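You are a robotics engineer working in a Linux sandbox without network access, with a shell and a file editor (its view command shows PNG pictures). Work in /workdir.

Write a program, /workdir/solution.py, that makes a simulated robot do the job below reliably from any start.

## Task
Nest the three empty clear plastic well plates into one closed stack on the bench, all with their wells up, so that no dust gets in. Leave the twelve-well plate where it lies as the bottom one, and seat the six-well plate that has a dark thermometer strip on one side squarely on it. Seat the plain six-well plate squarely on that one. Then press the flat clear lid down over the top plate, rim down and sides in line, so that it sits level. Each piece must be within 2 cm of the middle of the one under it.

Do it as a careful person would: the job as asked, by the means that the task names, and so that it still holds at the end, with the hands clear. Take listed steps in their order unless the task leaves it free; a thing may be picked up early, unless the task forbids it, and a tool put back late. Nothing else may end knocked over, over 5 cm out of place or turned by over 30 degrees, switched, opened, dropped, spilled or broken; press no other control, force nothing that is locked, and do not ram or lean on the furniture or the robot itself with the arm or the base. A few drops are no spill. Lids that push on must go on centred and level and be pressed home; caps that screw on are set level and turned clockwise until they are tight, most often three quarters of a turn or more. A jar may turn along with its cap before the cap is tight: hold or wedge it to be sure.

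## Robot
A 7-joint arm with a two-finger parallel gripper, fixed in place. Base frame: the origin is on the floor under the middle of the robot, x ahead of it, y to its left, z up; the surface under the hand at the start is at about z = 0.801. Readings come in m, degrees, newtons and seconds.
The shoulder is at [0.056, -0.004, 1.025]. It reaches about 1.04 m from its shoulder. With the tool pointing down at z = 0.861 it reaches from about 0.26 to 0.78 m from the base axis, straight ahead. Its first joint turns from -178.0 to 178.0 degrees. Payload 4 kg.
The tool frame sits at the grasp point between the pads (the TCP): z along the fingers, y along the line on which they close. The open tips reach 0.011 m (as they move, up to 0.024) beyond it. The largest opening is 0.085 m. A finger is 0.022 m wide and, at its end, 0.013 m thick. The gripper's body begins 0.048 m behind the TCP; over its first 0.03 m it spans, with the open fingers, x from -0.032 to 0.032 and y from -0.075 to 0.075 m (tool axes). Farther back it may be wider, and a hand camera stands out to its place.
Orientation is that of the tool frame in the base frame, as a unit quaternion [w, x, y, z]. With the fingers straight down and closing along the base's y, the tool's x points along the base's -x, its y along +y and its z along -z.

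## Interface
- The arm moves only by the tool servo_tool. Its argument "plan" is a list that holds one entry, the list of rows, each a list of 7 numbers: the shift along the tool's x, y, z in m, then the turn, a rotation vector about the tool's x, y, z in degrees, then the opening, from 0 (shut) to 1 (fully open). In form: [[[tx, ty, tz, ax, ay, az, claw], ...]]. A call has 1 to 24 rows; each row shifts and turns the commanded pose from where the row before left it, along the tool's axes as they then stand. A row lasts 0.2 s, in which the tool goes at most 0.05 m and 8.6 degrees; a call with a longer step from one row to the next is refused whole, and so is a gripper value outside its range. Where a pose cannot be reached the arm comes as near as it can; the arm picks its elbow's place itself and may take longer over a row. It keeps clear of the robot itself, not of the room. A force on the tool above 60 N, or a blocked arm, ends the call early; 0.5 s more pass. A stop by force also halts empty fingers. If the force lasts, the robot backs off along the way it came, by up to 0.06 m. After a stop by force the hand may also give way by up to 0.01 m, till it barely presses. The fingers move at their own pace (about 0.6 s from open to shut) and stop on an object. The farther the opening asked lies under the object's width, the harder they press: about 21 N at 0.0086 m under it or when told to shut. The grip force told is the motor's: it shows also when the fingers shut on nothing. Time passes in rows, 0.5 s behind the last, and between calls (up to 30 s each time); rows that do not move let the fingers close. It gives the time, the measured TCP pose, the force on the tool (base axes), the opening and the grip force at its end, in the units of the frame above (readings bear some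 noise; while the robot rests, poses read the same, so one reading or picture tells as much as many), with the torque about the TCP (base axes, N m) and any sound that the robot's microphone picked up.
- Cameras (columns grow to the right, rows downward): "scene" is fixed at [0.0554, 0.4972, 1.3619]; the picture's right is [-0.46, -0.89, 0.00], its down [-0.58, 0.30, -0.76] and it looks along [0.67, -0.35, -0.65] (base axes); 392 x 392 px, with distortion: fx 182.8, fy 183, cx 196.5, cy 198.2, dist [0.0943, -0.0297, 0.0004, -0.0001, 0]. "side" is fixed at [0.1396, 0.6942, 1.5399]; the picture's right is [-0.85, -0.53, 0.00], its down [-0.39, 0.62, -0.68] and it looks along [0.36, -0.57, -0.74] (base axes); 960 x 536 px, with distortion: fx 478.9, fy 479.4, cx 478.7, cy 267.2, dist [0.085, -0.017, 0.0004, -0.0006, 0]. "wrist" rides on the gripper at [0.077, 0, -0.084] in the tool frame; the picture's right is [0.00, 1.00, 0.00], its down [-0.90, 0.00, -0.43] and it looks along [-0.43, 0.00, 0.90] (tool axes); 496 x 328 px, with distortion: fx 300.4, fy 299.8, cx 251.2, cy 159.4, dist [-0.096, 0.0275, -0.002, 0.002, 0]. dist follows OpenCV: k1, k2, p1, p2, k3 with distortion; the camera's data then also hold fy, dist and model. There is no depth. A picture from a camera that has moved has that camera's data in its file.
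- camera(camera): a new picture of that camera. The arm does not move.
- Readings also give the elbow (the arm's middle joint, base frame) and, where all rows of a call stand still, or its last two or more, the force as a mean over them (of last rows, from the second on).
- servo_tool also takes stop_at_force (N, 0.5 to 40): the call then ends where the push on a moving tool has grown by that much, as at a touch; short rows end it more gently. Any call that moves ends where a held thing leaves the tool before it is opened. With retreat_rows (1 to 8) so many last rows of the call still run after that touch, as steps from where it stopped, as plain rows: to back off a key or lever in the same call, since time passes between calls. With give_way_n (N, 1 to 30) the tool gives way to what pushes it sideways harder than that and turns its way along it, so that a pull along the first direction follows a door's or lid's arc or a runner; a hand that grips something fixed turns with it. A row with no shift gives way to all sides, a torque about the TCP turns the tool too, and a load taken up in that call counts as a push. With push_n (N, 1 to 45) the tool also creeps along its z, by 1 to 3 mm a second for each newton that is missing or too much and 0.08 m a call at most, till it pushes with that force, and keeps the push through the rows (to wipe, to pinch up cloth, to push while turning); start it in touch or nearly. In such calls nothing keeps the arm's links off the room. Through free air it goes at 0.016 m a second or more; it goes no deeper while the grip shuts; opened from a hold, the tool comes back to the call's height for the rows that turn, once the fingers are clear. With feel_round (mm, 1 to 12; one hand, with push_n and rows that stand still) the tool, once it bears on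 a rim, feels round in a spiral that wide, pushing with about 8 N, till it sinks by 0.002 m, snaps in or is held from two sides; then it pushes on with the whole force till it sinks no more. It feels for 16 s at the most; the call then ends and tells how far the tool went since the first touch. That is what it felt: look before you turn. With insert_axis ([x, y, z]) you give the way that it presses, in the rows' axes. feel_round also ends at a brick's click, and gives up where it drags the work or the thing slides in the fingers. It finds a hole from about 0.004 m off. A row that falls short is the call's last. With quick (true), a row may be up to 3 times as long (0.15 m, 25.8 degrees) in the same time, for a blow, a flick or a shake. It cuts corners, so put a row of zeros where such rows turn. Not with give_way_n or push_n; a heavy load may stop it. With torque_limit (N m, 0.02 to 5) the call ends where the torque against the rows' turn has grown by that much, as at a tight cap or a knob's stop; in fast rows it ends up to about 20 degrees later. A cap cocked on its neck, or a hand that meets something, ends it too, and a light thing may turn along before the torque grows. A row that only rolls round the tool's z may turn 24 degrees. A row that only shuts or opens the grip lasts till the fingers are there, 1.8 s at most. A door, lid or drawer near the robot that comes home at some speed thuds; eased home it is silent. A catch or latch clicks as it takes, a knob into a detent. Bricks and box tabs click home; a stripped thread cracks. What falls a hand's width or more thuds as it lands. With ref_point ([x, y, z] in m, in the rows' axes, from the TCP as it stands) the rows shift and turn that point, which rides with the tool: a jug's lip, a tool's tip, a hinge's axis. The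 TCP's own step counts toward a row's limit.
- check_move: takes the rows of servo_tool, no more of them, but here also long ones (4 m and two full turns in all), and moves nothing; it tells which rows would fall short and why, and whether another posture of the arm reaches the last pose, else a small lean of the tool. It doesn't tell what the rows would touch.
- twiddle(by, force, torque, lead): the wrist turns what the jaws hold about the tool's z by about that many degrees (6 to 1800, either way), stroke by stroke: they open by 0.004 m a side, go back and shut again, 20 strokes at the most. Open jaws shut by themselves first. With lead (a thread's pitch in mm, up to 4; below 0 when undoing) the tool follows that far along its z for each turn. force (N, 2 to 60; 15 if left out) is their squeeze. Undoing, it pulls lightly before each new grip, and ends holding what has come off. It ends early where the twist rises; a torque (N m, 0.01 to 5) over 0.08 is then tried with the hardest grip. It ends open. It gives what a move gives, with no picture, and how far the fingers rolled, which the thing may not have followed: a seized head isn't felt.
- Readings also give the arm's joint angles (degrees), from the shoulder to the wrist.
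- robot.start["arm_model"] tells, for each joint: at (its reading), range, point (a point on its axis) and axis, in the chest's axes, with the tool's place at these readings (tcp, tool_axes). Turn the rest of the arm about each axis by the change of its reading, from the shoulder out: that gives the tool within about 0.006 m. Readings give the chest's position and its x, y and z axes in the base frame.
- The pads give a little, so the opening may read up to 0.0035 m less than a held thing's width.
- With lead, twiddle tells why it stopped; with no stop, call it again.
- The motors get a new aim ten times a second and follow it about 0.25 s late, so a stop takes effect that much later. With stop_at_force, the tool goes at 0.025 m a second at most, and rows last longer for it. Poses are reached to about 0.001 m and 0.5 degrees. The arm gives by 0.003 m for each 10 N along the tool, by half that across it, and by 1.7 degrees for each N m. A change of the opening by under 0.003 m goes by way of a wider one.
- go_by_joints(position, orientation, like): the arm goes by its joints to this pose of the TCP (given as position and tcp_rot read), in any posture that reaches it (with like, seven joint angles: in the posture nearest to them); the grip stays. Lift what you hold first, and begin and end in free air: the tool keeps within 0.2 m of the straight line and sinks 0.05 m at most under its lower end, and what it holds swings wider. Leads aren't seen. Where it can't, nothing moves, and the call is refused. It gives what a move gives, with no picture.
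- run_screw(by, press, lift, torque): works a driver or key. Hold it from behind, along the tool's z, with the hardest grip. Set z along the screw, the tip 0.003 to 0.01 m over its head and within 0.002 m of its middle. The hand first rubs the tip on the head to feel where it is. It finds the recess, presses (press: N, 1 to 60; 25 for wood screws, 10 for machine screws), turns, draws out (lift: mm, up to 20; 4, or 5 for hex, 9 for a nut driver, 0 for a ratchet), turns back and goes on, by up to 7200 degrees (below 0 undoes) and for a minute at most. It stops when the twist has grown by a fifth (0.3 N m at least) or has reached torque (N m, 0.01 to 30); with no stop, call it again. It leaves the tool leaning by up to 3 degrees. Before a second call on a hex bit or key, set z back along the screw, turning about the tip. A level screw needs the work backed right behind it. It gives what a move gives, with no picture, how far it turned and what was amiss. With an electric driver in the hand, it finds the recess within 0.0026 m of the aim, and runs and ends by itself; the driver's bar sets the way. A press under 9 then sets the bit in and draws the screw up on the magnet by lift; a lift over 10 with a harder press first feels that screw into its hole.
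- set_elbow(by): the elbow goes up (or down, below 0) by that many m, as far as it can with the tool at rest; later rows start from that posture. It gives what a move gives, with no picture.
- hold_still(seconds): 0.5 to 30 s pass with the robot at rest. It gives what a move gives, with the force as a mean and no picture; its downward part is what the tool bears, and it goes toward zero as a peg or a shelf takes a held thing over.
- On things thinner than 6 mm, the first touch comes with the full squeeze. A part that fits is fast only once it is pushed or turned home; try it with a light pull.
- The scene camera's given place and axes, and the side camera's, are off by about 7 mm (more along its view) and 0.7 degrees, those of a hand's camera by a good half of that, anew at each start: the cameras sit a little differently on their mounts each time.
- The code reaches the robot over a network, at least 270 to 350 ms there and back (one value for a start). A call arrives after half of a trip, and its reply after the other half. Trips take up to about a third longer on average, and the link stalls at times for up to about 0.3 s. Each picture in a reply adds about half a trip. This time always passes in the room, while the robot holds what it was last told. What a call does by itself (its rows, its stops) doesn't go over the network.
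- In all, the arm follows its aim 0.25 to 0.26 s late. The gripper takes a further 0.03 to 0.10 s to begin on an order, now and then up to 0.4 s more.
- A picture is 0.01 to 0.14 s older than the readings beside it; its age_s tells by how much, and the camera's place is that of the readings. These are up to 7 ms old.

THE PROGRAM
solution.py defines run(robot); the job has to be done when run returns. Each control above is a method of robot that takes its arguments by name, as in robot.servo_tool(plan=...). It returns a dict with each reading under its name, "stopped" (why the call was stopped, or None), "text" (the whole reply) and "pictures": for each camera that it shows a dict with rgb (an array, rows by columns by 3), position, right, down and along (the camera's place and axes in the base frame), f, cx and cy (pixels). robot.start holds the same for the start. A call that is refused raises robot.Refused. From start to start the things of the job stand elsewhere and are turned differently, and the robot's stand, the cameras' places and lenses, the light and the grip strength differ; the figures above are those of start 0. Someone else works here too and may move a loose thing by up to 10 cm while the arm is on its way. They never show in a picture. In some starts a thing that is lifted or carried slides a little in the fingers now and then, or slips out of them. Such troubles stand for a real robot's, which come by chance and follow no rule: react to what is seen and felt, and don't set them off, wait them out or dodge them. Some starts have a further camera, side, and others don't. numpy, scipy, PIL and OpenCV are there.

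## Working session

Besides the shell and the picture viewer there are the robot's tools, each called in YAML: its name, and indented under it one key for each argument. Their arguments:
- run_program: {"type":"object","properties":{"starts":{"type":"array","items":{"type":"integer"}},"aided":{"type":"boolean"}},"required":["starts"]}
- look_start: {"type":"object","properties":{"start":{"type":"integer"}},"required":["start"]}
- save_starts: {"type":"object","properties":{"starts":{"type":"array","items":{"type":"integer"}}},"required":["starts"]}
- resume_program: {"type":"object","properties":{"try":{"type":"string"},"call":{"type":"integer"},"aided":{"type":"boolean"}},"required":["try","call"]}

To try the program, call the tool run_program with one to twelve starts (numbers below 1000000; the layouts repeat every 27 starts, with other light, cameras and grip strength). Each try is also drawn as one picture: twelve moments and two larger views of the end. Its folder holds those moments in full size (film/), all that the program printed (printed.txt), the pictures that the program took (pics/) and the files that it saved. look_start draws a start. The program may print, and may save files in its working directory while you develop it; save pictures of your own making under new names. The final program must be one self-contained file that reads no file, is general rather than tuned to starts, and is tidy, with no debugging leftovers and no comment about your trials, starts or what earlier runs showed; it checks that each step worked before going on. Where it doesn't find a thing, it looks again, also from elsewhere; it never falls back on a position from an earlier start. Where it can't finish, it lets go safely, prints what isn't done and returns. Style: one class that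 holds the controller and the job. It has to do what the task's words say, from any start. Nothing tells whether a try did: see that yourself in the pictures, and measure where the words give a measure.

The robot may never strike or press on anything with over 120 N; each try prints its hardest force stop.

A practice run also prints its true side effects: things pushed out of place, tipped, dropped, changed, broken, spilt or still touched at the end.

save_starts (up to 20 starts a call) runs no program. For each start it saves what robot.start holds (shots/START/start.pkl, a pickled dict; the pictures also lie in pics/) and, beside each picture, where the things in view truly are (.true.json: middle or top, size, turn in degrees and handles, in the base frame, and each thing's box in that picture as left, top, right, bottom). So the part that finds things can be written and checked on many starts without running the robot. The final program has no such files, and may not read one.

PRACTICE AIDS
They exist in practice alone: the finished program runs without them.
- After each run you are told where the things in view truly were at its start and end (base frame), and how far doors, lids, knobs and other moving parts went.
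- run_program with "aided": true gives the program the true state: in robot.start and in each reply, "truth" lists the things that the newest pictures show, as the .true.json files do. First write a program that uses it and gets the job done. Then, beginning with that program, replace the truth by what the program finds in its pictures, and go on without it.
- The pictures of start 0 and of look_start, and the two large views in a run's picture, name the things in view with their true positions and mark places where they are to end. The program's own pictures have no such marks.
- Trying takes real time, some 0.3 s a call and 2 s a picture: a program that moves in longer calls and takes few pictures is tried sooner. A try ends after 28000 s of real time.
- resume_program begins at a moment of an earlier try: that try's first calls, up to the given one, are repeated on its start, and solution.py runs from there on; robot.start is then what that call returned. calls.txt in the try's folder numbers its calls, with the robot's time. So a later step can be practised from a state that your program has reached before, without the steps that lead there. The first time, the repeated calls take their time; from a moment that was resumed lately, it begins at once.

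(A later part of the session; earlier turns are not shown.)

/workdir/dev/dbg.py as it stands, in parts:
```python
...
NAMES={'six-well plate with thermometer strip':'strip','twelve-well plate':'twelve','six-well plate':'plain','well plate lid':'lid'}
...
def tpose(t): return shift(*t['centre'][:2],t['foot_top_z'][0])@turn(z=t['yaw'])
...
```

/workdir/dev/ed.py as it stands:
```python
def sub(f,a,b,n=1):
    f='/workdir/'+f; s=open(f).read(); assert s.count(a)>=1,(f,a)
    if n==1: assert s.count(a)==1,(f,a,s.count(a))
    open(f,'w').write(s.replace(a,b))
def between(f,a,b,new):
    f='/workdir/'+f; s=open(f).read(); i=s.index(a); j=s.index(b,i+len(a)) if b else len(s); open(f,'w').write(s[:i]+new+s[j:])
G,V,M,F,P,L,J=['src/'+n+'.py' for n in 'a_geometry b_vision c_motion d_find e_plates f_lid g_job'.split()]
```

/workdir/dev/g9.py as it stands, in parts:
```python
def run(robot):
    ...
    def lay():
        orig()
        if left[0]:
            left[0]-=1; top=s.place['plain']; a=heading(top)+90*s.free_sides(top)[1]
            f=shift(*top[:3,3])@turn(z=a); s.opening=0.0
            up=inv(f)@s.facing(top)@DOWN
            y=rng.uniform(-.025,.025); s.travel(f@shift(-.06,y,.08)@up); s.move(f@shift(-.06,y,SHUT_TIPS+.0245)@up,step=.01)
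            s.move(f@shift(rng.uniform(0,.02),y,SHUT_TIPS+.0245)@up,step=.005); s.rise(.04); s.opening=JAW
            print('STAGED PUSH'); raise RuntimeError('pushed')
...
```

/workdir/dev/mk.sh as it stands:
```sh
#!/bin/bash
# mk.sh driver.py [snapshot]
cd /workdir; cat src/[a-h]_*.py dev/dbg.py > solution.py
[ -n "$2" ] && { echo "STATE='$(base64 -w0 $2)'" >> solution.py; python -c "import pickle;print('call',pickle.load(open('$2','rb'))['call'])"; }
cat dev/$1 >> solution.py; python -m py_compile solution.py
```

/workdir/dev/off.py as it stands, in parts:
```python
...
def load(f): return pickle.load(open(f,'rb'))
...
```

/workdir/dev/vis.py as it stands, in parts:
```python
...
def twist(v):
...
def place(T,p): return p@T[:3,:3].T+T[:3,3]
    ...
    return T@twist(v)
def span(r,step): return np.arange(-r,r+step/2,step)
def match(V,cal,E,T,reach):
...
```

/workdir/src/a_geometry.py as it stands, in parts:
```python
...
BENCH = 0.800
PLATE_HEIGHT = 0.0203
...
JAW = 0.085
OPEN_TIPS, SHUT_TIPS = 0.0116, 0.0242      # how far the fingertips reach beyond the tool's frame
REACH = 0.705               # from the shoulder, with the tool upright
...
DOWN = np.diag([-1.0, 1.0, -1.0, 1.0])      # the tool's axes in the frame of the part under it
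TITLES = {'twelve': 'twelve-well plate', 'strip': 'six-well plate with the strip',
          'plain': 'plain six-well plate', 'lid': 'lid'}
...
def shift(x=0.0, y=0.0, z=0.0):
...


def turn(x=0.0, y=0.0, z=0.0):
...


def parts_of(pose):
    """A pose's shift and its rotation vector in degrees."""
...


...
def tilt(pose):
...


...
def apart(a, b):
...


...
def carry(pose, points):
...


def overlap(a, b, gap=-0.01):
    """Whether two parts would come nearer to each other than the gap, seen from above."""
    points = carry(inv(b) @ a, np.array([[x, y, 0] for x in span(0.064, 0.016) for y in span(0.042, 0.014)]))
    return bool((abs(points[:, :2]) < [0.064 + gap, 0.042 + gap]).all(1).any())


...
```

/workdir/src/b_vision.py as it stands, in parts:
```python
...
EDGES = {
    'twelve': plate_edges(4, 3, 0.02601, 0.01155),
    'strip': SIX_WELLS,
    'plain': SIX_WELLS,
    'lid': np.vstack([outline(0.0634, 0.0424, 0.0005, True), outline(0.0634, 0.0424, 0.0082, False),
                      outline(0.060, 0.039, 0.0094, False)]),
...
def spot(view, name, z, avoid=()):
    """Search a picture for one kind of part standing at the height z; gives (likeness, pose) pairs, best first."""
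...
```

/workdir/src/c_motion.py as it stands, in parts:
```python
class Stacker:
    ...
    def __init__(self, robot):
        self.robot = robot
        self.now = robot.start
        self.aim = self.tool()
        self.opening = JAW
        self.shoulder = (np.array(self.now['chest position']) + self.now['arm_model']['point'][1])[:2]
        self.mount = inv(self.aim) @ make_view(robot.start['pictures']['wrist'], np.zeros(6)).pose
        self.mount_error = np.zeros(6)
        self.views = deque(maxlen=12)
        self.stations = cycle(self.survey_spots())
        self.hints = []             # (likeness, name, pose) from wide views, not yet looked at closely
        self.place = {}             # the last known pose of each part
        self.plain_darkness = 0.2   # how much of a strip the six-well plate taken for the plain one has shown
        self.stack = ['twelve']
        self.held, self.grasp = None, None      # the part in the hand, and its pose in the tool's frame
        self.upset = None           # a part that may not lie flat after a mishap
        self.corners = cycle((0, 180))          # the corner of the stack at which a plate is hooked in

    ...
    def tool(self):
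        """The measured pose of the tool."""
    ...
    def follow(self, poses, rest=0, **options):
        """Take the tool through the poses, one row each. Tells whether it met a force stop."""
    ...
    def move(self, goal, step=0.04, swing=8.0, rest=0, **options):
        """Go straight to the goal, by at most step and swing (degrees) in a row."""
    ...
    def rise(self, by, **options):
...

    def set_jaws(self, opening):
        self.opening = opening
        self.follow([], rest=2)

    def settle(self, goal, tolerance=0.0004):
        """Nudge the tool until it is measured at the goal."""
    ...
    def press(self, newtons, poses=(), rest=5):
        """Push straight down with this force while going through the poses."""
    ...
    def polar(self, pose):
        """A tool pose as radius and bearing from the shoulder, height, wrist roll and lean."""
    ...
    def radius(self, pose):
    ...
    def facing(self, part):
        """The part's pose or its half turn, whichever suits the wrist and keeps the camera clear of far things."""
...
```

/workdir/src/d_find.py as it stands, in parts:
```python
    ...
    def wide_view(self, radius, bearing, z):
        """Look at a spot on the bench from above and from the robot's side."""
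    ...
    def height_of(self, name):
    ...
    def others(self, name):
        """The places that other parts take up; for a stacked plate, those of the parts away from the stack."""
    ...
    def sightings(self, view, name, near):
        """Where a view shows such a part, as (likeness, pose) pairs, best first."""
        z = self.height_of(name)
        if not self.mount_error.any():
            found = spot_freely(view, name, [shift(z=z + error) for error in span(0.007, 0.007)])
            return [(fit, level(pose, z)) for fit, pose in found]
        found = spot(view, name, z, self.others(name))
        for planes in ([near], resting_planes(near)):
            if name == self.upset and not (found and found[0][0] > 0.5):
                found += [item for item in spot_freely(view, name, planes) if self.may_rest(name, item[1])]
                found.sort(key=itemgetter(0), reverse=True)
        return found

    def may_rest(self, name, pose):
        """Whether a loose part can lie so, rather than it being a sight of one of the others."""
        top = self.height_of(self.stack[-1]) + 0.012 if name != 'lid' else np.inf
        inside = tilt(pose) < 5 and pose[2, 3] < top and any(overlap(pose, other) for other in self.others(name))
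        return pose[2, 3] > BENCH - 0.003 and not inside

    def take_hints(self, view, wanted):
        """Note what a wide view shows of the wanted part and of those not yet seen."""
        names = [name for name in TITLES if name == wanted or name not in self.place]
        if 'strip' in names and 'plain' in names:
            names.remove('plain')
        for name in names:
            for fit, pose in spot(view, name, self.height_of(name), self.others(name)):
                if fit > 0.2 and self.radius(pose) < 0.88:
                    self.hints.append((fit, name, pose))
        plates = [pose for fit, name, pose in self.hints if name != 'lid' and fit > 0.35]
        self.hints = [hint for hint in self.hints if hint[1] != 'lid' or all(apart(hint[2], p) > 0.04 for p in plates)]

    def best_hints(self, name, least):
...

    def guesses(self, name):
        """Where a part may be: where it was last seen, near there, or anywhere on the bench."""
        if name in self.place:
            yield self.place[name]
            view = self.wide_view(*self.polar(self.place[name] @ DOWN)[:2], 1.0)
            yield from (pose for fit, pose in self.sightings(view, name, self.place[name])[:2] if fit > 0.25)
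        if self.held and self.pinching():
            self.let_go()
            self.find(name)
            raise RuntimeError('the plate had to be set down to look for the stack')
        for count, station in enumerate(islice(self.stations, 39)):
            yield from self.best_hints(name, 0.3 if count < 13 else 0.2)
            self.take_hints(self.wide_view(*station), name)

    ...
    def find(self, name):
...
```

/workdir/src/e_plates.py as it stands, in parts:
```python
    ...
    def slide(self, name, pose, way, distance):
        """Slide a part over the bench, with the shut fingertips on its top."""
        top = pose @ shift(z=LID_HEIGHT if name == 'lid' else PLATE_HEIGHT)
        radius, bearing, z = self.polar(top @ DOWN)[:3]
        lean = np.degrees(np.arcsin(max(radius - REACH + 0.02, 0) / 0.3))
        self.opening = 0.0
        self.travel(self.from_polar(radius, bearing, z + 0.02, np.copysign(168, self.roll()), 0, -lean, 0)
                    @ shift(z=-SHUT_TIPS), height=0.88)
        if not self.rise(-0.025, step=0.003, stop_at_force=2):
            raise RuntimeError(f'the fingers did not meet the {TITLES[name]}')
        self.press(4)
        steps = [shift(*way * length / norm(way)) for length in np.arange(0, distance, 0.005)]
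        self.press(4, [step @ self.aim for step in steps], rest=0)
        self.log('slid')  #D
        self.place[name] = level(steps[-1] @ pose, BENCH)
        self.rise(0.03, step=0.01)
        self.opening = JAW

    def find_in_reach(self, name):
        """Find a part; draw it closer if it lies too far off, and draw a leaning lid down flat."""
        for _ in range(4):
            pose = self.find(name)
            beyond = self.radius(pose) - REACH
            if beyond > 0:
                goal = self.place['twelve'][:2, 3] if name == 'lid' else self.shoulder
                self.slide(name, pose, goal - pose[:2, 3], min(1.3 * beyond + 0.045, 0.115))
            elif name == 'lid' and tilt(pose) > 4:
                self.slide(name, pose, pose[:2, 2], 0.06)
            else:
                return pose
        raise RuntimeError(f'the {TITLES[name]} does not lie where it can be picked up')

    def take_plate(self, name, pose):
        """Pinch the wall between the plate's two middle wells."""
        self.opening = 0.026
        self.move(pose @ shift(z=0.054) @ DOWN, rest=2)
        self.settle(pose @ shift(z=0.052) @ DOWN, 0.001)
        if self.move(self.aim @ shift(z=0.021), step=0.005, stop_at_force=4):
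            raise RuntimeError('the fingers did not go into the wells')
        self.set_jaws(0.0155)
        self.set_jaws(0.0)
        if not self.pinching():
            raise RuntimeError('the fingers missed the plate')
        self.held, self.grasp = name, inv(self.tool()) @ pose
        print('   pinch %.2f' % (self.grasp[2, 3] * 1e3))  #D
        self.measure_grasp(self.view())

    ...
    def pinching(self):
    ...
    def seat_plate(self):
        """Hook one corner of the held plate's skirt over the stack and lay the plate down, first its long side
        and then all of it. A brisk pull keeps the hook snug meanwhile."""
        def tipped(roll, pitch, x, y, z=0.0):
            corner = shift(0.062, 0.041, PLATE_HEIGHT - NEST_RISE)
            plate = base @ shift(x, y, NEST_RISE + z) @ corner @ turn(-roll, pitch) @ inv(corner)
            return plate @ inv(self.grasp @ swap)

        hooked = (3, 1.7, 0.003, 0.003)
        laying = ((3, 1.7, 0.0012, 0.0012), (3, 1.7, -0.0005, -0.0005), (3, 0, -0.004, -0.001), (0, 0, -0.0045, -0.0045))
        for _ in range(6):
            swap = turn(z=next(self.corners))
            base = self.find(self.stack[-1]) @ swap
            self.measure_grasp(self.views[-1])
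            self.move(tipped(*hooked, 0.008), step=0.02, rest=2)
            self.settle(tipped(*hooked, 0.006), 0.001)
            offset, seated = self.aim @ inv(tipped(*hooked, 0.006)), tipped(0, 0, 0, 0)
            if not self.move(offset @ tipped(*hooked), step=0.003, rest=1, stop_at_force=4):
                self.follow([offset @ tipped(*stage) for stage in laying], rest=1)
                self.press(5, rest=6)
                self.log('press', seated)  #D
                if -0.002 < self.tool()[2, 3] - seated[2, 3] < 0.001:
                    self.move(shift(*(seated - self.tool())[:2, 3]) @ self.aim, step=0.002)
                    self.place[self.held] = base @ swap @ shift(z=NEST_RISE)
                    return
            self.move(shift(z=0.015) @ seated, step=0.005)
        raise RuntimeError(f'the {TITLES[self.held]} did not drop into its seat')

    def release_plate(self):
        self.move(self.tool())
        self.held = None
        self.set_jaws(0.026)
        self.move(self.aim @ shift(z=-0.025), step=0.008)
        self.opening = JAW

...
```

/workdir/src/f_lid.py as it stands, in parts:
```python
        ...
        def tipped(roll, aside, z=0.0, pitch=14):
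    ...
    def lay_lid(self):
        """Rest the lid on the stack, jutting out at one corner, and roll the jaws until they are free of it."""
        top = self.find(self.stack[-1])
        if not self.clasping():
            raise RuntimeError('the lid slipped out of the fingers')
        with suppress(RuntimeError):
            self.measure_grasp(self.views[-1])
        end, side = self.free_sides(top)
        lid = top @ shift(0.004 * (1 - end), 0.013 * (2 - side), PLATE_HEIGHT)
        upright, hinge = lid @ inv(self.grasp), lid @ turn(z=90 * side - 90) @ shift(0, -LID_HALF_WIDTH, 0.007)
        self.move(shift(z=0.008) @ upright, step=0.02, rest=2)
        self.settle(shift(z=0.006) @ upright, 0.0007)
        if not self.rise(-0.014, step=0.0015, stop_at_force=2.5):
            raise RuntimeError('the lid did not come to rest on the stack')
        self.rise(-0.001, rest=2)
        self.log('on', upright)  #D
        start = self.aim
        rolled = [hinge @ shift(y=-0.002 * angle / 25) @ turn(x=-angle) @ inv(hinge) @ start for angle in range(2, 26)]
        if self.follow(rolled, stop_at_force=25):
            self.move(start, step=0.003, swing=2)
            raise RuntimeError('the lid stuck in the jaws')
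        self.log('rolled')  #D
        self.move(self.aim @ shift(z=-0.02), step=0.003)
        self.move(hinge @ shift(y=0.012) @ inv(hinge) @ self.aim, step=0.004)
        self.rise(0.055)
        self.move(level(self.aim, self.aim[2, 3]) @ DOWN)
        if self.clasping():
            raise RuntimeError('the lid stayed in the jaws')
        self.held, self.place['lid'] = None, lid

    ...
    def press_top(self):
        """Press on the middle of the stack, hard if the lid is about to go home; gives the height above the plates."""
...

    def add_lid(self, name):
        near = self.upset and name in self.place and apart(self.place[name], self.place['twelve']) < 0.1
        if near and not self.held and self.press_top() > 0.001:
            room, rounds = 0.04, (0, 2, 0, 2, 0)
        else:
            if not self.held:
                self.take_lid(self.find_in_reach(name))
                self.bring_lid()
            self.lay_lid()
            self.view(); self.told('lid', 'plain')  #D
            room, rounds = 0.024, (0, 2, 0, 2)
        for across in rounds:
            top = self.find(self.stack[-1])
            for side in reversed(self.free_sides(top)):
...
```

```bash
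cd /workdir; python - <<'E'
exec(open('dev/ed.py').read())
between(G,"def overlap(","def span(",'''def overlap(a, b, gap=-0.01, height=np.inf):
    """Whether the foot of part a comes nearer to part b than the gap, below that height over the foot of b."""
    points = carry(inv(b) @ a, np.array([[x, y, 0] for x in span(0.064, 0.016) for y in span(0.042, 0.014)]))
    return bool(((abs(points[:, :2]) < [0.064 + gap, 0.042 + gap]).all(1) & (points[:, 2] < height)).any())


''')
between(F,"        top = self.height_of(self.stack[-1]) + 0.012","    def take_hints",'''        clash = any(overlap(pose, other, height=np.inf if name == 'lid' else 0.005) for other in self.others(name))
        return not clash and carry(pose, EDGES[name][:, :3])[:, 2].min() > BENCH - 0.005

''')
sub(M,'''    def set_jaws(''','''    def approach(self, goal, tolerance=0.001):
        """Go gently and exactly to a pose close to things, of which none is to be touched yet."""
        if self.move(goal, step=0.01, swing=4, rest=2, stop_at_force=4):
            raise RuntimeError('the hand met something on its way')
        self.settle(goal, tolerance)

    def set_jaws(''')
sub(P,'''        self.move(pose @ shift(z=0.054) @ DOWN, rest=2)
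        self.settle(pose @ shift(z=0.052) @ DOWN, 0.001)
''','''        self.set_jaws(0.026)
        self.approach(pose @ shift(z=0.052) @ DOWN)
''')
sub(P,'''        self.opening = 0.026
        self.set_jaws(0.026)
        self.approach''','''        self.set_jaws(0.026)
        self.approach''')
sub(P,'''            self.move(tipped(*hooked, 0.008), step=0.02, rest=2)
            self.settle(tipped(*hooked, 0.006), 0.001)
''','''            self.approach(tipped(*hooked, 0.006))
''')
sub(L,'''        self.opening = JAW
        self.move(tipped(4.5, -0.003, 0.012), rest=2)
        self.settle(tipped(4.5, -0.003, 0.010), 0.001)
''','''        self.opening = JAW
        self.approach(tipped(4.5, -0.003, 0.010))
''')
sub(L,'''        self.move(shift(z=0.008) @ upright, step=0.02, rest=2)
        self.settle(shift(z=0.006) @ upright, 0.0007)
''','''        self.approach(shift(z=0.006) @ upright, 0.0007)
''')
between(P,"    def find_in_reach(","    def take_plate(",'''    def find_in_reach(self, name):
        """Find a part; draw it closer if it lies too far off, and the lid away from what is in the hand's way."""
        for _ in range(5):
            pose, stack = self.find(name), self.place['twelve']
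            beyond = self.radius(pose) - REACH
            if beyond > 0:
                goal = stack[:2, 3] if name == 'lid' else self.shoulder
                self.slide(name, pose, goal - pose[:2, 3], min(1.3 * beyond + 0.045, 0.115))
            elif name == 'lid' and tilt(pose) > 4:
                self.slide(name, pose, pose[:2, 2], 0.06)
            elif name == 'lid' and overlap(pose @ turn(z=90), stack, 0.018):
                self.slide(name, pose, (pose - stack)[:2, 3], 0.04)
            else:
                return pose
        raise RuntimeError(f'the {TITLES[name]} does not lie where it can be picked up')

''')
between(L,"    def add_lid(","            if not self.held:",'''    def brush_top(self):
        """Brush outwards over the edges of the stack, so that a lid that leans on them falls flat."""
        middle = self.facing(self.place[self.stack[-1]]) @ shift(z=PLATE_HEIGHT + 0.0025 + SHUT_TIPS) @ DOWN
        self.set_jaws(0.0)
        for x, y in ((0, 0.075), (0, -0.075), (0.095, 0), (-0.095, 0)):
            self.approach(middle)
            self.move(self.aim @ shift(x, y), step=0.005, stop_at_force=4)
            self.rise(0.02)
        self.opening = JAW

    def add_lid(self, name):
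        near = self.upset and not self.held and name in self.place and apart(self.place[name], self.place['twelve']) < 0.15
        if near and self.press_top() > 0.001:
            room, rounds = 0.04, (0, 2, 0, 2, 0)
        else:
            if near:
                self.brush_top()
''')
E
grep -n "def settle" -A8 src/c_motion.py; tail -32 src/f_lid.py; python - <<'E'
exec(open('/workdir/dev/off.py').read().replace("'src/","'/workdir/src/").replace("'dev/","'/workdir/dev/"))
for k in range(27):
    T={}
    for f in glob.glob('/workdir/shots/%d/pics/*.true.json'%k):
        t=json.load(open(f)); t=t['things'] if isinstance(t,dict) else t
        T.update({NAMES[y['name']]:y for y in t if y['name'] in NAMES})
    if 'lid' in T and 'twelve' in T:
        a,b=tpose(T['lid']),tpose(T['twelve']); print(k,'%.3f'%apart(a,b),[g for g in (.018,.03,.05) if overlap(a@turn(z=90),b,g)],end='; ')
E
```

```text
76:    def settle(self, goal, tolerance=0.0004):
77-        """Nudge the tool until it is measured at the goal."""
78-        for _ in range(6):
79-            miss = parts_of(inv(self.tool()) @ goal)
80-            if norm(miss[:2]) < tolerance and abs(miss[2]) < 0.001 and norm(miss[3:]) < 0.3:
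81-                return
82-            self.move(self.aim @ twist([*0.6 * miss[:3], *np.radians(0.5 * miss[3:])]), rest=2)
83-
84-    def press(self, newtons, poses=(), rest=5):
        self.set_jaws(0.0)
        for x, y in ((0, 0.075), (0, -0.075), (0.095, 0), (-0.095, 0)):
            self.approach(middle)
            self.move(self.aim @ shift(x, y), step=0.005, stop_at_force=4)
            self.rise(0.02)
        self.opening = JAW

    def add_lid(self, name):
        near = self.upset and not self.held and name in self.place and apart(self.place[name], self.place['twelve']) < 0.15
        if near and self.press_top() > 0.001:
            room, rounds = 0.04, (0, 2, 0, 2, 0)
        else:
            if near:
                self.brush_top()
            if not self.held:
                self.take_lid(self.find_in_reach(name))
                self.bring_lid()
            self.lay_lid()
            self.view(); self.told('lid', 'plain')  #D
            room, rounds = 0.024, (0, 2, 0, 2)
        for across in rounds:
            top = self.find(self.stack[-1])
            for side in reversed(self.free_sides(top)):
                self.square_lid(top, (side + across) % 4, room)
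            proud = self.press_top()
            self.view(); self.told('lid', 'plain')  #D
            if proud < 0.001:
                raise RuntimeError('the lid is not on the stack')
            if proud < 0.0027:
                return
        raise LookupError('the lid lies on the stack but does not go down over the plate')

0 0.385 []; 1 0.370 []; 2 0.317 []; 3 0.344 []; 4 0.292 []; 5 0.271 []; 6 0.270 []; 7 0.253 []; 8 0.662 []; 9 0.313 []; 10 0.515 []; 11 0.187 []; 12 0.231 []; 13 0.549 []; 14 0.671 []; 15 0.404 []; 16 0.324 []; 17 0.261 []; 18 0.257 []; 19 0.240 []; 20 0.602 []; 21 0.433 []; 22 0.254 []; 23 0.505 []; 24 0.391 []; 25 0.430 []; 26 0.195 []; 
```

```bash
cd /workdir; python - <<'E'
exec(open('dev/ed.py').read())
between(M,"    def approach(","    def press(",'''    def approach(self, goal, tolerance=0.001):
        """Go gently to a pose close to things, and nudge the tool until it is measured there."""
        if self.move(goal, step=0.01, swing=4, rest=2, stop_at_force=4):
            raise RuntimeError('the hand met something on its way')
        for _ in range(6):
            miss = parts_of(inv(self.tool()) @ goal)
            if norm(miss[:2]) < tolerance and abs(miss[2]) < 0.001 and norm(miss[3:]) < 0.3:
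                return
            self.move(self.aim @ twist([*0.6 * miss[:3], *np.radians(0.5 * miss[3:])]), rest=2)

    def set_jaws(self, opening):
        self.opening = opening
        self.follow([], rest=2)

''')
sub(L,"""        self.set_jaws(0.0)
        for x, y""","""        self.opening = 0.0
        for x, y""")
sub('dev/g9.py',"rng.uniform(0,.02),y","rng.uniform(.005,.02),y")
E
grep -c settle src/*.py; dev/mk.sh g9.py
```

```text
src/a_geometry.py:0
src/b_vision.py:0
src/c_motion.py:0
src/d_find.py:0
src/e_plates.py:0
src/f_lid.py:0
src/g_job.py:0
```

run_program:
  starts: [28,30]
  aided: true

```text
start 28: the program ran to its end; ended at 1048 s after 437 calls; force stops 0; side effects: none; picture: runs/044_start28/film.png
truly, at the start (base frame, m): six-well plate with thermometer strip middle [0.431, 0.394, 0.81], turned 161.0 degrees; twelve-well plate middle [0.204, 0.239, 0.81], turned 7.0 degrees; six-well plate middle [0.609, 0.132, 0.81], turned 122.0 degrees; well plate lid middle [0.479, -0.009, 0.805], turned -88.0 degrees; apply button middle [0.507, 0.311, 0.834], slid to -0.0 (shut 0.0, open 0.004); feed button middle [0.533, 0.284, 0.834], slid to -0.0 (shut 0.0, open 0.004); reset button middle [0.56, 0.258, 0.834], slid to -0.0 (shut 0.0, open 0.004); labeller power switch middle [0.586, 0.231, 0.839], turned to 60.0 degrees (shut 0.0, open 60.0); printer cover middle [0.608, 0.485, 1.012], turned to -0.0 degrees (shut 0.0, open 165.0); print head lever middle [0.465, 0.595, 0.994], turned to -0.0 degrees (shut 0.0, open 85.0); ribbon supply knob middle [0.605, 0.562, 1.054], turned to 0.0 degrees (shut 0.0, open 360.0); label reel middle [0.694, 0.494, 1.012], turned -45.0 degrees; liner rewind knob middle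 [0.639, 0.528, 0.916], turned to 0.0 degrees (shut 0.0, open 360.0); ribbon take-up knob middle [0.538, 0.626, 1.053], turned to 0.0 degrees (shut 0.0, open 360.0)
truly, at the end (base frame, m): six-well plate with thermometer strip middle [0.206, 0.261, 0.828], turned -167.0 degrees; twelve-well plate middle [0.206, 0.261, 0.81], turned 13.0 degrees; six-well plate middle [0.206, 0.261, 0.846], turned -167.0 degrees; well plate lid middle [0.205, 0.26, 0.854], turned 13.0 degrees; apply button middle [0.507, 0.311, 0.834], slid to -0.0 (shut 0.0, open 0.004); feed button middle [0.533, 0.284, 0.834], slid to -0.0 (shut 0.0, open 0.004); reset button middle [0.56, 0.258, 0.834], slid to -0.0 (shut 0.0, open 0.004); labeller power switch middle [0.586, 0.231, 0.839], turned to 60.0 degrees (shut 0.0, open 60.0); print head lever middle [0.465, 0.595, 0.994], turned to -0.0 degrees (shut 0.0, open 85.0)
truly, parts that move: apply button slides from 0 (shut) to 4 (open) mm: -0 at the start, -0 to -0 on the way, -0 at the end; feed button slides from 0 (shut) to 4 (open) mm: -0 at the start, -0 to -0 on the way, -0 at the end; reset button slides from 0 (shut) to 4 (open) mm: -0 at the start, -0 to -0 on the way, -0 at the end; labeller power switch turns from 0 (shut) to 60 (open) degrees: 60 at the start, 60 to 60 on the way, 60 at the end; printer cover turns from 0 (shut) to 165 (open) degrees: -0 at the start, -0 to -0 on the way, -0 at the end; print head lever turns from 0 (shut) to 85 (open) degrees: -0 at the start, -0 to -0 on the way, -0 at the end; ribbon supply knob turns from 0 (shut) to 360 (open) degrees: 0 at the start, 0 to 0 on the way, 0 at the end; liner rewind knob turns from 0 (shut) to 360 (open) degrees: 0 at the start, 0 to 0 on the way, 0 at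 the end
 
   inspect lid 0.30 [ 189.3  397.8  829.5 -175.1] t23
   inspect lid 0.31 [188.2 398.4 838.7   6.7] t7
   inspect lid 0.24 [773.7 203.2 808.7 135.3] t4
   inspect lid 0.07 [675.5 159.8 836.4  42.9] t2
Trying again: the move was stopped: stopped in row 15: the arm was blocked (hand on something outside); the commanded pose is now the measured one.
   at 782.5 [428.3 542.7 939.   37.7] 0.0846
      TRUE strip [206 252 828] -169.0 t0 [0.818, 0.838] plain [206 252 846] -169.0 t0 [0.836, 0.857] lid [217 327 832] 7.0 t42 [0.8, 0.865]
SHORT [-0.   -0.   -0.01  1.72  1.42 -0.23] [28.8, 9.4, -33.3, 120.8, 6.3, 53.6, 124.5]
Trying again: the arm fell short of a pose.
   at 787.9 [209.  243.2 935.8  10.2] 0.0846
      TRUE strip [206 252 828] -169.0 t0 [0.818, 0.838] plain [206 252 846] -169.0 t0 [0.836, 0.857] lid [217 327 832] 7.0 t42 [0.8, 0.865]
   inspect plain 0.84 [205.5 252.2 836.   10.6] t0
   proud -0.2 
   inspect lid 0.64 [215.  344.8 805.9  12.5] t12
   inspect lid 0.55 [215.1 349.4 811.6  13. ] t20
Trying again: the fingers did not meet the lid.
   at 857.9 [212.9 352.6 838.   54.6] 0.0
      TRUE strip [206 262 828] -167.0 t0 [0.818, 0.838] plain [206 262 846] -167.0 t0 [0.836, 0.857] lid [212 356 805] 13.0 t0 [0.8, 0.81]
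   inspect plain 0.82 [206.4 262.  836.   13. ] t0
   proud -0.0 
   inspect lid 0.97 [212.  356.  800.   12.7] t0
  928 slid     [-0.  -0.   0.9  0.   0.  -0. ] F [-1.1  0.2  3. ] M [0.02 0.02 0.02] w 0.0 
   inspect lid 1.03 [213.8 374.7 800.   12.7] t0
  945 slid     [-0.   0.   1.3 -0.  -0.   0. ] F [-0.4 -0.1  4.2] M [ 0.03  0.04 -0.01] w 0.0 
   inspect lid 1.06 [215.4 394.7 800.   12.4] t0
   tips 2.7 2.3 F 19.2 w 86.1
   inspect plain 0.79 [206.5 261.7 836.   12.8] t0
   grasp 0.74 [  1.67   0.56 -15.66   0.35   0.55  -0.23]
  991 on       [-0.8 -0.3  0.3 -0.3  0.2 -0.2] F [-0.2 -0.2  2.3] M [-0.09  0.07  0.  ] w 86.1 
  997 rolled   [ 0.8 -0.6  1.9 -0.6 -0.2 -0. ] F [-0.7 -5.   7. ] M [-0.36  0.    0.02] w 85.4 
      TRUE lid [208 275 861] 12.0 t7 [0.847, 0.874] plain [207 261 846] -167.0 t0 [0.836, 0.857]
   inspect plain 0.79 [206.4 261.6 836.   12.8] t0
   inspect plain 0.70 [204.8 260.8 836.   13.1] t0
   proud 1.9 
   proud 1.6 
      TRUE lid [205 260 854] 13.0 t0 [0.849, 0.859] plain [206 261 846] -167.0 t0 [0.836, 0.857]
== lid 1046.6
      TRUE twelve [206 261 810] 13.0 t0 [0.8, 0.82] strip [206 261 828] -167.0 t0 [0.818, 0.838] plain [206 261 846] -167.0 t0 [0.836, 0.857] lid [205 260 854] 13.0 t0 [0.849, 0.859]

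start 30: the program ran to its end; ended at 1537 s after 564 calls; force stops 0; side effects: none; picture: runs/044_start30/film.png
truly, at the start (base frame, m): six-well plate with thermometer strip middle [0.531, 0.454, 0.81], turned 27.0 degrees; twelve-well plate middle [0.551, 0.136, 0.81], turned 165.0 degrees; six-well plate middle [0.721, 0.098, 0.81], turned -126.0 degrees; well plate lid middle [0.746, -0.147, 0.805], turned 149.0 degrees
truly, at the end (base frame, m): six-well plate with thermometer strip middle [0.563, 0.16, 0.828], turned -17.0 degrees; twelve-well plate middle [0.563, 0.16, 0.81], turned 163.0 degrees; six-well plate middle [0.564, 0.16, 0.846], turned -17.0 degrees; well plate lid middle [0.564, 0.16, 0.854], turned 163.0 degrees; labeller power switch middle [0.657, 0.231, 0.839], turned to 60.0 degrees (shut 0.0, open 60.0); reset button middle [0.631, 0.258, 0.834], slid to -0.0 (shut 0.0, open 0.004); feed button middle [0.604, 0.284, 0.834], slid to -0.0 (shut 0.0, open 0.004); apply button middle [0.578, 0.311, 0.834], slid to -0.0 (shut 0.0, open 0.004); printer cover middle [0.679, 0.485, 1.012], turned to -0.0 degrees (shut 0.0, open 165.0); liner rewind knob middle [0.71, 0.528, 0.916], turned to 0.0 degrees (shut 0.0, open 360.0); label reel middle [0.765, 0.494, 1.012], turned -45.0 degrees; ribbon supply knob middle [0.676, 0.562, 1.054], turned to 0.0 degrees (shut 0.0, open 360.0); spare label reel middle [0.986, 0.294, 0.847], turned -45.0 degrees; print head lever middle [0.535, 0.595, 0.994], turned to -0.0 degrees (shut 0.0, open 85.0)
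truly, parts that move: apply button slides from 0 (shut) to 4 (open) mm: -0 at the start, -0 to -0 on the way, -0 at the end; feed button slides from 0 (shut) to 4 (open) mm: -0 at the start, -0 to -0 on the way, -0 at the end; print head lever turns from 0 (shut) to 85 (open) degrees: -0 at the start, -0 to -0 on the way, -0 at the end; reset button slides from 0 (shut) to 4 (open) mm: -0 at the start, -0 to -0 on the way, -0 at the end; labeller power switch turns from 0 (shut) to 60 (open) degrees: 60 at the start, 60 to 60 on the way, 60 at the end; printer cover turns from 0 (shut) to 165 (open) degrees: -0 at the start, -0 to -0 on the way, -0 at the end; liner rewind knob turns from 0 (shut) to 360 (open) degrees: 0 at the start, 0 to 0 on the way, 0 at the end; ribbon supply knob turns from 0 (shut) to 360 (open) degrees: 0 at the start, 0 to 0 on the way, 0 at the end
[-0.  0.  1.  0.  0.  0.] F [0.4 0.9 3.4] M [-0.03 -0.03 -0.01] w 0.0 
   inspect lid 0.94 [497.2  20.7 800.  167.5] t0
 1129 slid     [ 0.  -0.   1.6  0.  -0.  -0. ] F [-0.1  1.9  5.4] M [0.04 0.02 0.01] w 0.0 
   inspect lid 0.87 [486.9  -1.6 800.  167.4] t0
   tips 2.7 2.8 F 11.5 w 86.0
   inspect plain 0.50 [560.1 154.  836.  162.1] t0
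   inspect plain 0.62 [560.1 154.1 836.  162. ] t0
   grasp 0.69 [ -0.54  -0.1  -16.28  -0.47  -0.25  -0.09]
 1174 on       [-0.3  0.5 -0.1 -0.3  0.1  0.2] F [0.4 0.1 2.1] M [-0.08 -0.04  0.04] w 86.0 
 1180 rolled   [-0.2  0.9 -0.   0.2 -0.  -0.2] F [-0.1 -0.3 -0.1] M [-0.01 -0.   -0.  ] w 85.3 
STAGED PUSH
Trying again: pushed.
   at 1195.1 [570.5 141.8 925.2 162.2] 0.0
      TRUE strip [561 156 828] -18.0 t0 [0.818, 0.838] plain [561 156 846] -18.0 t0 [0.836, 0.857] lid [519  98 832] 155.0 t42 [0.8, 0.865]
   inspect plain 0.64 [561.6 155.1 836.  161.8] t0
   proud -0.2 
   inspect lid 0.12 [587.8 291.5 800.8 135. ] t3
   inspect lid 0.47 [512.7  79.9 809.5 -14.9] t11
Trying again: the fingers did not meet the lid.
   at 1313.3 [512.8  78.8 835.4  22.4] 0.0001
      TRUE strip [559 156 828] -17.0 t0 [0.818, 0.838] plain [559 156 846] -17.0 t0 [0.836, 0.857] lid [512  73 805] 163.0 t0 [0.8, 0.81]
   inspect plain 0.64 [559.8 155.3 836.  163.2] t0
   proud -0.1 
   inspect lid 0.82 [512.5  72.6 800.  163.5] t0
 1407 slid     [-0. -0.  1.  0. -0.  0.] F [1.  0.8 3.4] M [ 0.01 -0.05  0.02] w 0.2 
   inspect lid 0.98 [503.4  54.4 800.  163.8] t0
 1429 slid     [ 0.  -0.   0.5  0.  -0.  -0. ] F [-0.1 -0.1  1.8] M [-0.01  0.05  0.  ] w 0.0 
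   inspect lid 0.99 [494.   35.9 800.  163.7] t0
   tips 2.1 1.9 F 18.3 w 85.8
   inspect plain 0.60 [559.8 155.3 836.  163.2] t0
   grasp 0.74 [  0.32  -0.15 -14.99  -0.71  -0.16  -0.23]
 1480 on       [-0.3  0.2  0.3 -0.1  0.2  0.1] F [ 0.1 -0.   2. ] M [-0.1  -0.03 -0.01] w 85.8 
 1486 rolled   [-0.1 -0.1 -0.7  0.1  0.  -0.2] F [ 0.2 -0.1 -0.2] M [-0.01 -0.01 -0.03] w 85.1 
      TRUE lid [551 144 860] 161.0 t7 [0.847, 0.874] plain [561 158 846] -17.0 t0 [0.836, 0.857]
   inspect plain 0.59 [561.4 157.6 836.  163. ] t0
   inspect plain 0.65 [563.2 159.9 836.  162.9] t0
   proud 2.2 
   proud 1.9 
      TRUE lid [564 160 854] 163.0 t0 [0.849, 0.859] plain [564 160 846] -17.0 t0 [0.836, 0.857]
== lid 1535.9
      TRUE twelve [563 160 810] 163.0 t0 [0.8, 0.82] strip [563 160 828] -17.0 t0 [0.818, 0.838] plain [564 160 846] -17.0 t0 [0.836, 0.857] lid [564 160 854] 163.0 t0 [0.849, 0.859]
```

```bash
cd /workdir; grep -A200 "STAGED PUSH" runs/044_start28/printed.txt | cut -c1-160 | head -48; echo; grep -A200 "STAGED PUSH" runs/044_start30/printed.txt | cut -c1-160 | head -32; grep -n "blocked" -B6 runs/044_start28/calls.txt | cut -c1-220 | tail -8; grep -l "blocked" runs/*/printed.txt
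```

```text
STAGED PUSH
Trying again: pushed.
   at 240.2 [210.3 252.  925.4   7.3] 0.0001
      TRUE strip [204 238 828] -173.0 t0 [0.818, 0.838] plain [204 237 846] -173.0 t0 [0.836, 0.857] lid [213 308 832] 2.0 t42 [0.8, 0.865]
   inspect plain 0.76 [204.1 237.6 836.    7.4] t0
   proud -0.2 
   inspect lid 0.34 [ 205.5  347.9  805.9 -167.5] t3
   inspect lid 0.17 [314.  296.2 845.7 -66.1] t19
   inspect lid 0.58 [208.5 334.  821.6  14.1] t8
   inspect lid 0.64 [208.  334.3 810.9  12.1] t20
  351 slid     [-0.   0.  -0.1  0.  -0.  -0. ] F [ 0.6  0.7 -0.2] M [-0.01  0.   -0.02] w 0.0 
   inspect lid 0.51 [208.8 330.2 800.   12.8] t0
   inspect lid 0.58 [209.5 331.5 806.1  12. ] t10
Trying again: the fingers did not meet the lid.
   at 374.9 [208.7 332.7 834.5  54.6] 0.0
      TRUE strip [206 245 828] -170.0 t0 [0.818, 0.838] plain [206 245 846] -170.0 t0 [0.836, 0.857] lid [212 334 805] 10.0 t0 [0.8, 0.81]
   inspect plain 0.83 [206.  245.6 836.   10. ] t0
   proud -0.1 
   inspect lid 0.95 [211.5 333.9 800.    9.5] t0
  454 slid     [-0.  -0.   0.9 -0.   0.   0. ] F [-0.9 -2.   3. ] M [ 0.02 -0.02 -0.01] w 0.0 
   inspect lid 1.01 [213.8 352.9 800.    9.5] t0
  470 slid     [ 0.   0.   1.5 -0.   0.   0. ] F [-0.8  0.2  4.9] M [0.01 0.08 0.01] w 0.0 
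   inspect lid 1.01 [216.5 369.1 800.    9.5] t0
  486 slid     [ 0.  -0.   1.1  0.   0.  -0. ] F [ 0.2 -0.8  3.7] M [-0.02  0.02  0.01] w 0.0 
   inspect lid 1.05 [218.4 385.8 800.    9.6] t0
   tips 2.3 2.5 F 11.8 w 86.0
   inspect plain 0.78 [206.  245.4 836.   10. ] t0
   grasp 0.62 [  0.98   2.02 -18.99   0.86   0.74  -0.39]
  524 on       [ 0.5  0.6 -2.9 -0.   0.   0.1] F [ 0.2 -0.2  1.6] M [-0.08  0.12  0.01] w 86.0 
  529 rolled   [ 0.9 -0.5  1.4 -0.3  0.1 -0.1] F [ 0.  -1.4  6. ] M [-0.19 -0.02 -0.05] w 85.3 
STAGED PUSH
Trying again: pushed.
   at 545.9 [187.5 258.2 926.3  10.1] 0.0001
      TRUE strip [206 245 828] -170.0 t0 [0.818, 0.838] plain [206 245 846] -170.0 t0 [0.836, 0.857] lid [221 317 832] 4.0 t42 [0.8, 0.865]
   inspect plain 0.79 [205.8 245.5 836.   10. ] t0
   proud -0.1 
   inspect lid 0.14 [352.4 218.8 816.7 174.3] t20
   inspect lid 0.44 [215.  342.9 816.2  10.5] t2
  658 slid     [ 0.  -0.  -0.1 -0.   0.   0. ] F [ 0.1  0.4 -0.3] M [-0.02  0.07 -0.  ] w 0.2 
   inspect lid 0.30 [ 189.3  397.8  829.5 -175.1] t23
   inspect lid 0.31 [188.2 398.4 838.7   6.7] t7
   inspect lid 0.24 [773.7 203.2 808.7 135.3] t4
   inspect lid 0.07 [675.5 159.8 836.4  42.9] t2
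Trying again: the move was stopped: stopped in row 15: the arm was blocked (hand on something outside); the commanded pose is now the measured one.
   at 782.5 [428.3 542.7 939.   37.7] 0.0846
      TRUE strip [206 252 828] -169.0 t0 [0.818, 0.838] plain [206 252 846] -169.0 t0 [0.836, 0.857] lid [217 327 832] 7.0 t42 [0.8, 0.865]
SHORT [-0.   -0.   -0.01  1.72  1.42 -0.23] [28.8, 9.4, -33.3, 120.8, 6.3, 53.6, 124.5]
Trying again: the arm fell short of a pose.

STAGED PUSH
Trying again: pushed.
   at 345.9 [573.9 120.6 925.5 -14.8] 0.0
      TRUE strip [554 135 828] -15.0 t0 [0.818, 0.838] plain [554 136 846] -15.0 t0 [0.836, 0.857] lid [512  76 832] 159.0 t42 [0.8, 0.865]
   inspect plain 0.62 [554.  134.9 836.  165.2] t0
   proud -0.2 
   inspect lid 0.33 [506.9  39.  844.2 167.8] t21
   inspect lid 0.15 [604.8 303.  828.7 -52.9] t10
   inspect lid 0.48 [510.4  56.  819.9 168.7] t30
  492 slid     [-0.  -0.   0.1  0.  -0.   0. ] F [-0.5 -0.3  0.3] M [0.04 0.02 0.04] w 0.0 
   inspect lid 0.49 [510.2  60.  815.3 -11.6] t16
   inspect lid 0.47 [509.8  57.6 811.1 168.5] t20
  539 slid     [ 0.   0.   0.1 -0.   0.   0. ] F [0.1 0.3 0.4] M [-0.   -0.   -0.01] w 0.1 
   inspect lid 0.48 [510.7  59.7 815.9 -11.7] t12
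   inspect lid 0.46 [510.6  59.6 821.1 168.8] t22
  587 slid     [-0.  0.  0.  0.  0. -0.] F [ 0.4 -0.1  0.1] M [0.04 0.01 0.02] w 0.0 
   inspect lid 0.55 [508.8  60.8 795.3 168.2] t1
   inspect lid 0.45 [512.3  59.5 827.9 -10.9] t29
  624 slid     [-0.   0.   0.1  0.  -0.  -0. ] F [-0.6 -0.4  0.5] M [ 0.01 -0.    0.01] w 0.2 
   inspect lid 0.52 [510.7  58.9 815.7 168.2] t3
   inspect lid 0.43 [510.5  59.9 817.2 -11.1] t17
  670 slid     [-0. -0. -0.  0. -0. -0.] F [ 0.8 -0.3 -0.1] M [ 0.01 -0.03  0.  ] w 0.0 
Trying again: the lid does not lie where it can be picked up.
   at 671.4 [492.    5.2 880.7  19.9] 0.0
      TRUE strip [549 128 828] -11.0 t0 [0.818, 0.838] plain [549 128 846] -11.0 t0 [0.836, 0.857] lid [509  55 829] 168.0 t35 [0.8, 0.857]
   inspect plain 0.66 [549.5 127.1 836.  168.7] t0
   proud -0.3 
   inspect lid 0.49 [511.   58.6 820.6 168.2] t3
   inspect lid 0.42 [511.9  60.5 825.1 -10.9] t28
  770 slid     [ 0.  -0.  -0.1 -0.  -0.  -0. ] F [ 0.3 -0.7 -0.2] M [ 0.01  0.01 -0.01] w 0.0 
   inspect lid 0.41 [514.5  58.3 836.1  -9.1] t21
   inspect lid 0.43 [510.8  59.9 819.  -11.2] t21
runs/044_start28/printed.txt
```

```bash
cd /workdir; python - <<'E'
exec(open('dev/ed.py').read())
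between(L,"    def brush_top(","    def add_lid(",'''    def wipe_sides(self):
        """Wipe along the upper edges of the stack, so that a lid that leans on it falls flat."""
        top = self.facing(self.place[self.stack[-1]]) @ shift(z=0.007 + SHUT_TIPS)
        self.opening = 0.0
        for x, y, way in ((0, 0.062, (0.11, 0)), (-0.081, 0, (0, 0.09)), (0, -0.062, (-0.11, 0)), (0.081, 0, (0, -0.09))):
            self.move(top @ shift(x, y, 0.035) @ shift(*way) @ DOWN)
            self.rise(-0.035, step=0.005, stop_at_force=2)
            self.move(top @ shift(x, y) @ inv(shift(*way)) @ DOWN, step=0.005, stop_at_force=3)
            self.rise(0.035)
        self.opening = JAW

''')
sub(L,"self.brush_top()","self.wipe_sides()")
sub(P,"bearing, z + 0.02, np.copysign","bearing, z + 0.03, np.copysign")
sub(P,"if not self.rise(-0.025, step=0.003, stop_at_force=2):","if not self.rise(BENCH - 0.035 - pose[2, 3], step=0.003, stop_at_force=2):")
sub(P,"(pose - stack)[:2, 3], 0.04)","(pose - stack)[:2, 3], 0.06)")
sub(F,"""            if name == self.upset and not (found""","""            if upset and not (found""")
sub(F,"""        found = spot(view, name, z, self.others(name))
        for planes""","""        found = spot(view, name, z, self.others(name))
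        upset = name == self.upset and apart(near, self.place.get(name, near)) < 0.2
        for planes""")
between(F,"    def guesses(","        if self.held and self.pinching():",'''    def seen_about(self, name, pose):
        """Where a wide view of a place shows such a part."""
        view = self.wide_view(*self.polar(pose @ DOWN)[:2], 1.0)
        return [seen for fit, seen in self.sightings(view, name, pose)[:2] if fit > 0.27 and apart(seen, pose) < 0.25]

    def guesses(self, name):
        """Where a part may be: where it was last seen, near there, or anywhere on the bench."""
        if name in self.place:
            yield self.place[name]
            yield from self.seen_about(name, self.place[name])
''')
sub(F,"""            yield from self.best_hints(name, 0.3 if count < 13 else 0.2)
""","""            yield from self.best_hints(name, 0.3)
            for faint in self.best_hints(name, 0.2) if count >= 13 else ():
                yield from self.seen_about(name, faint)
""")
E
dev/mk.sh g9.py
```

```text
(no output)
```

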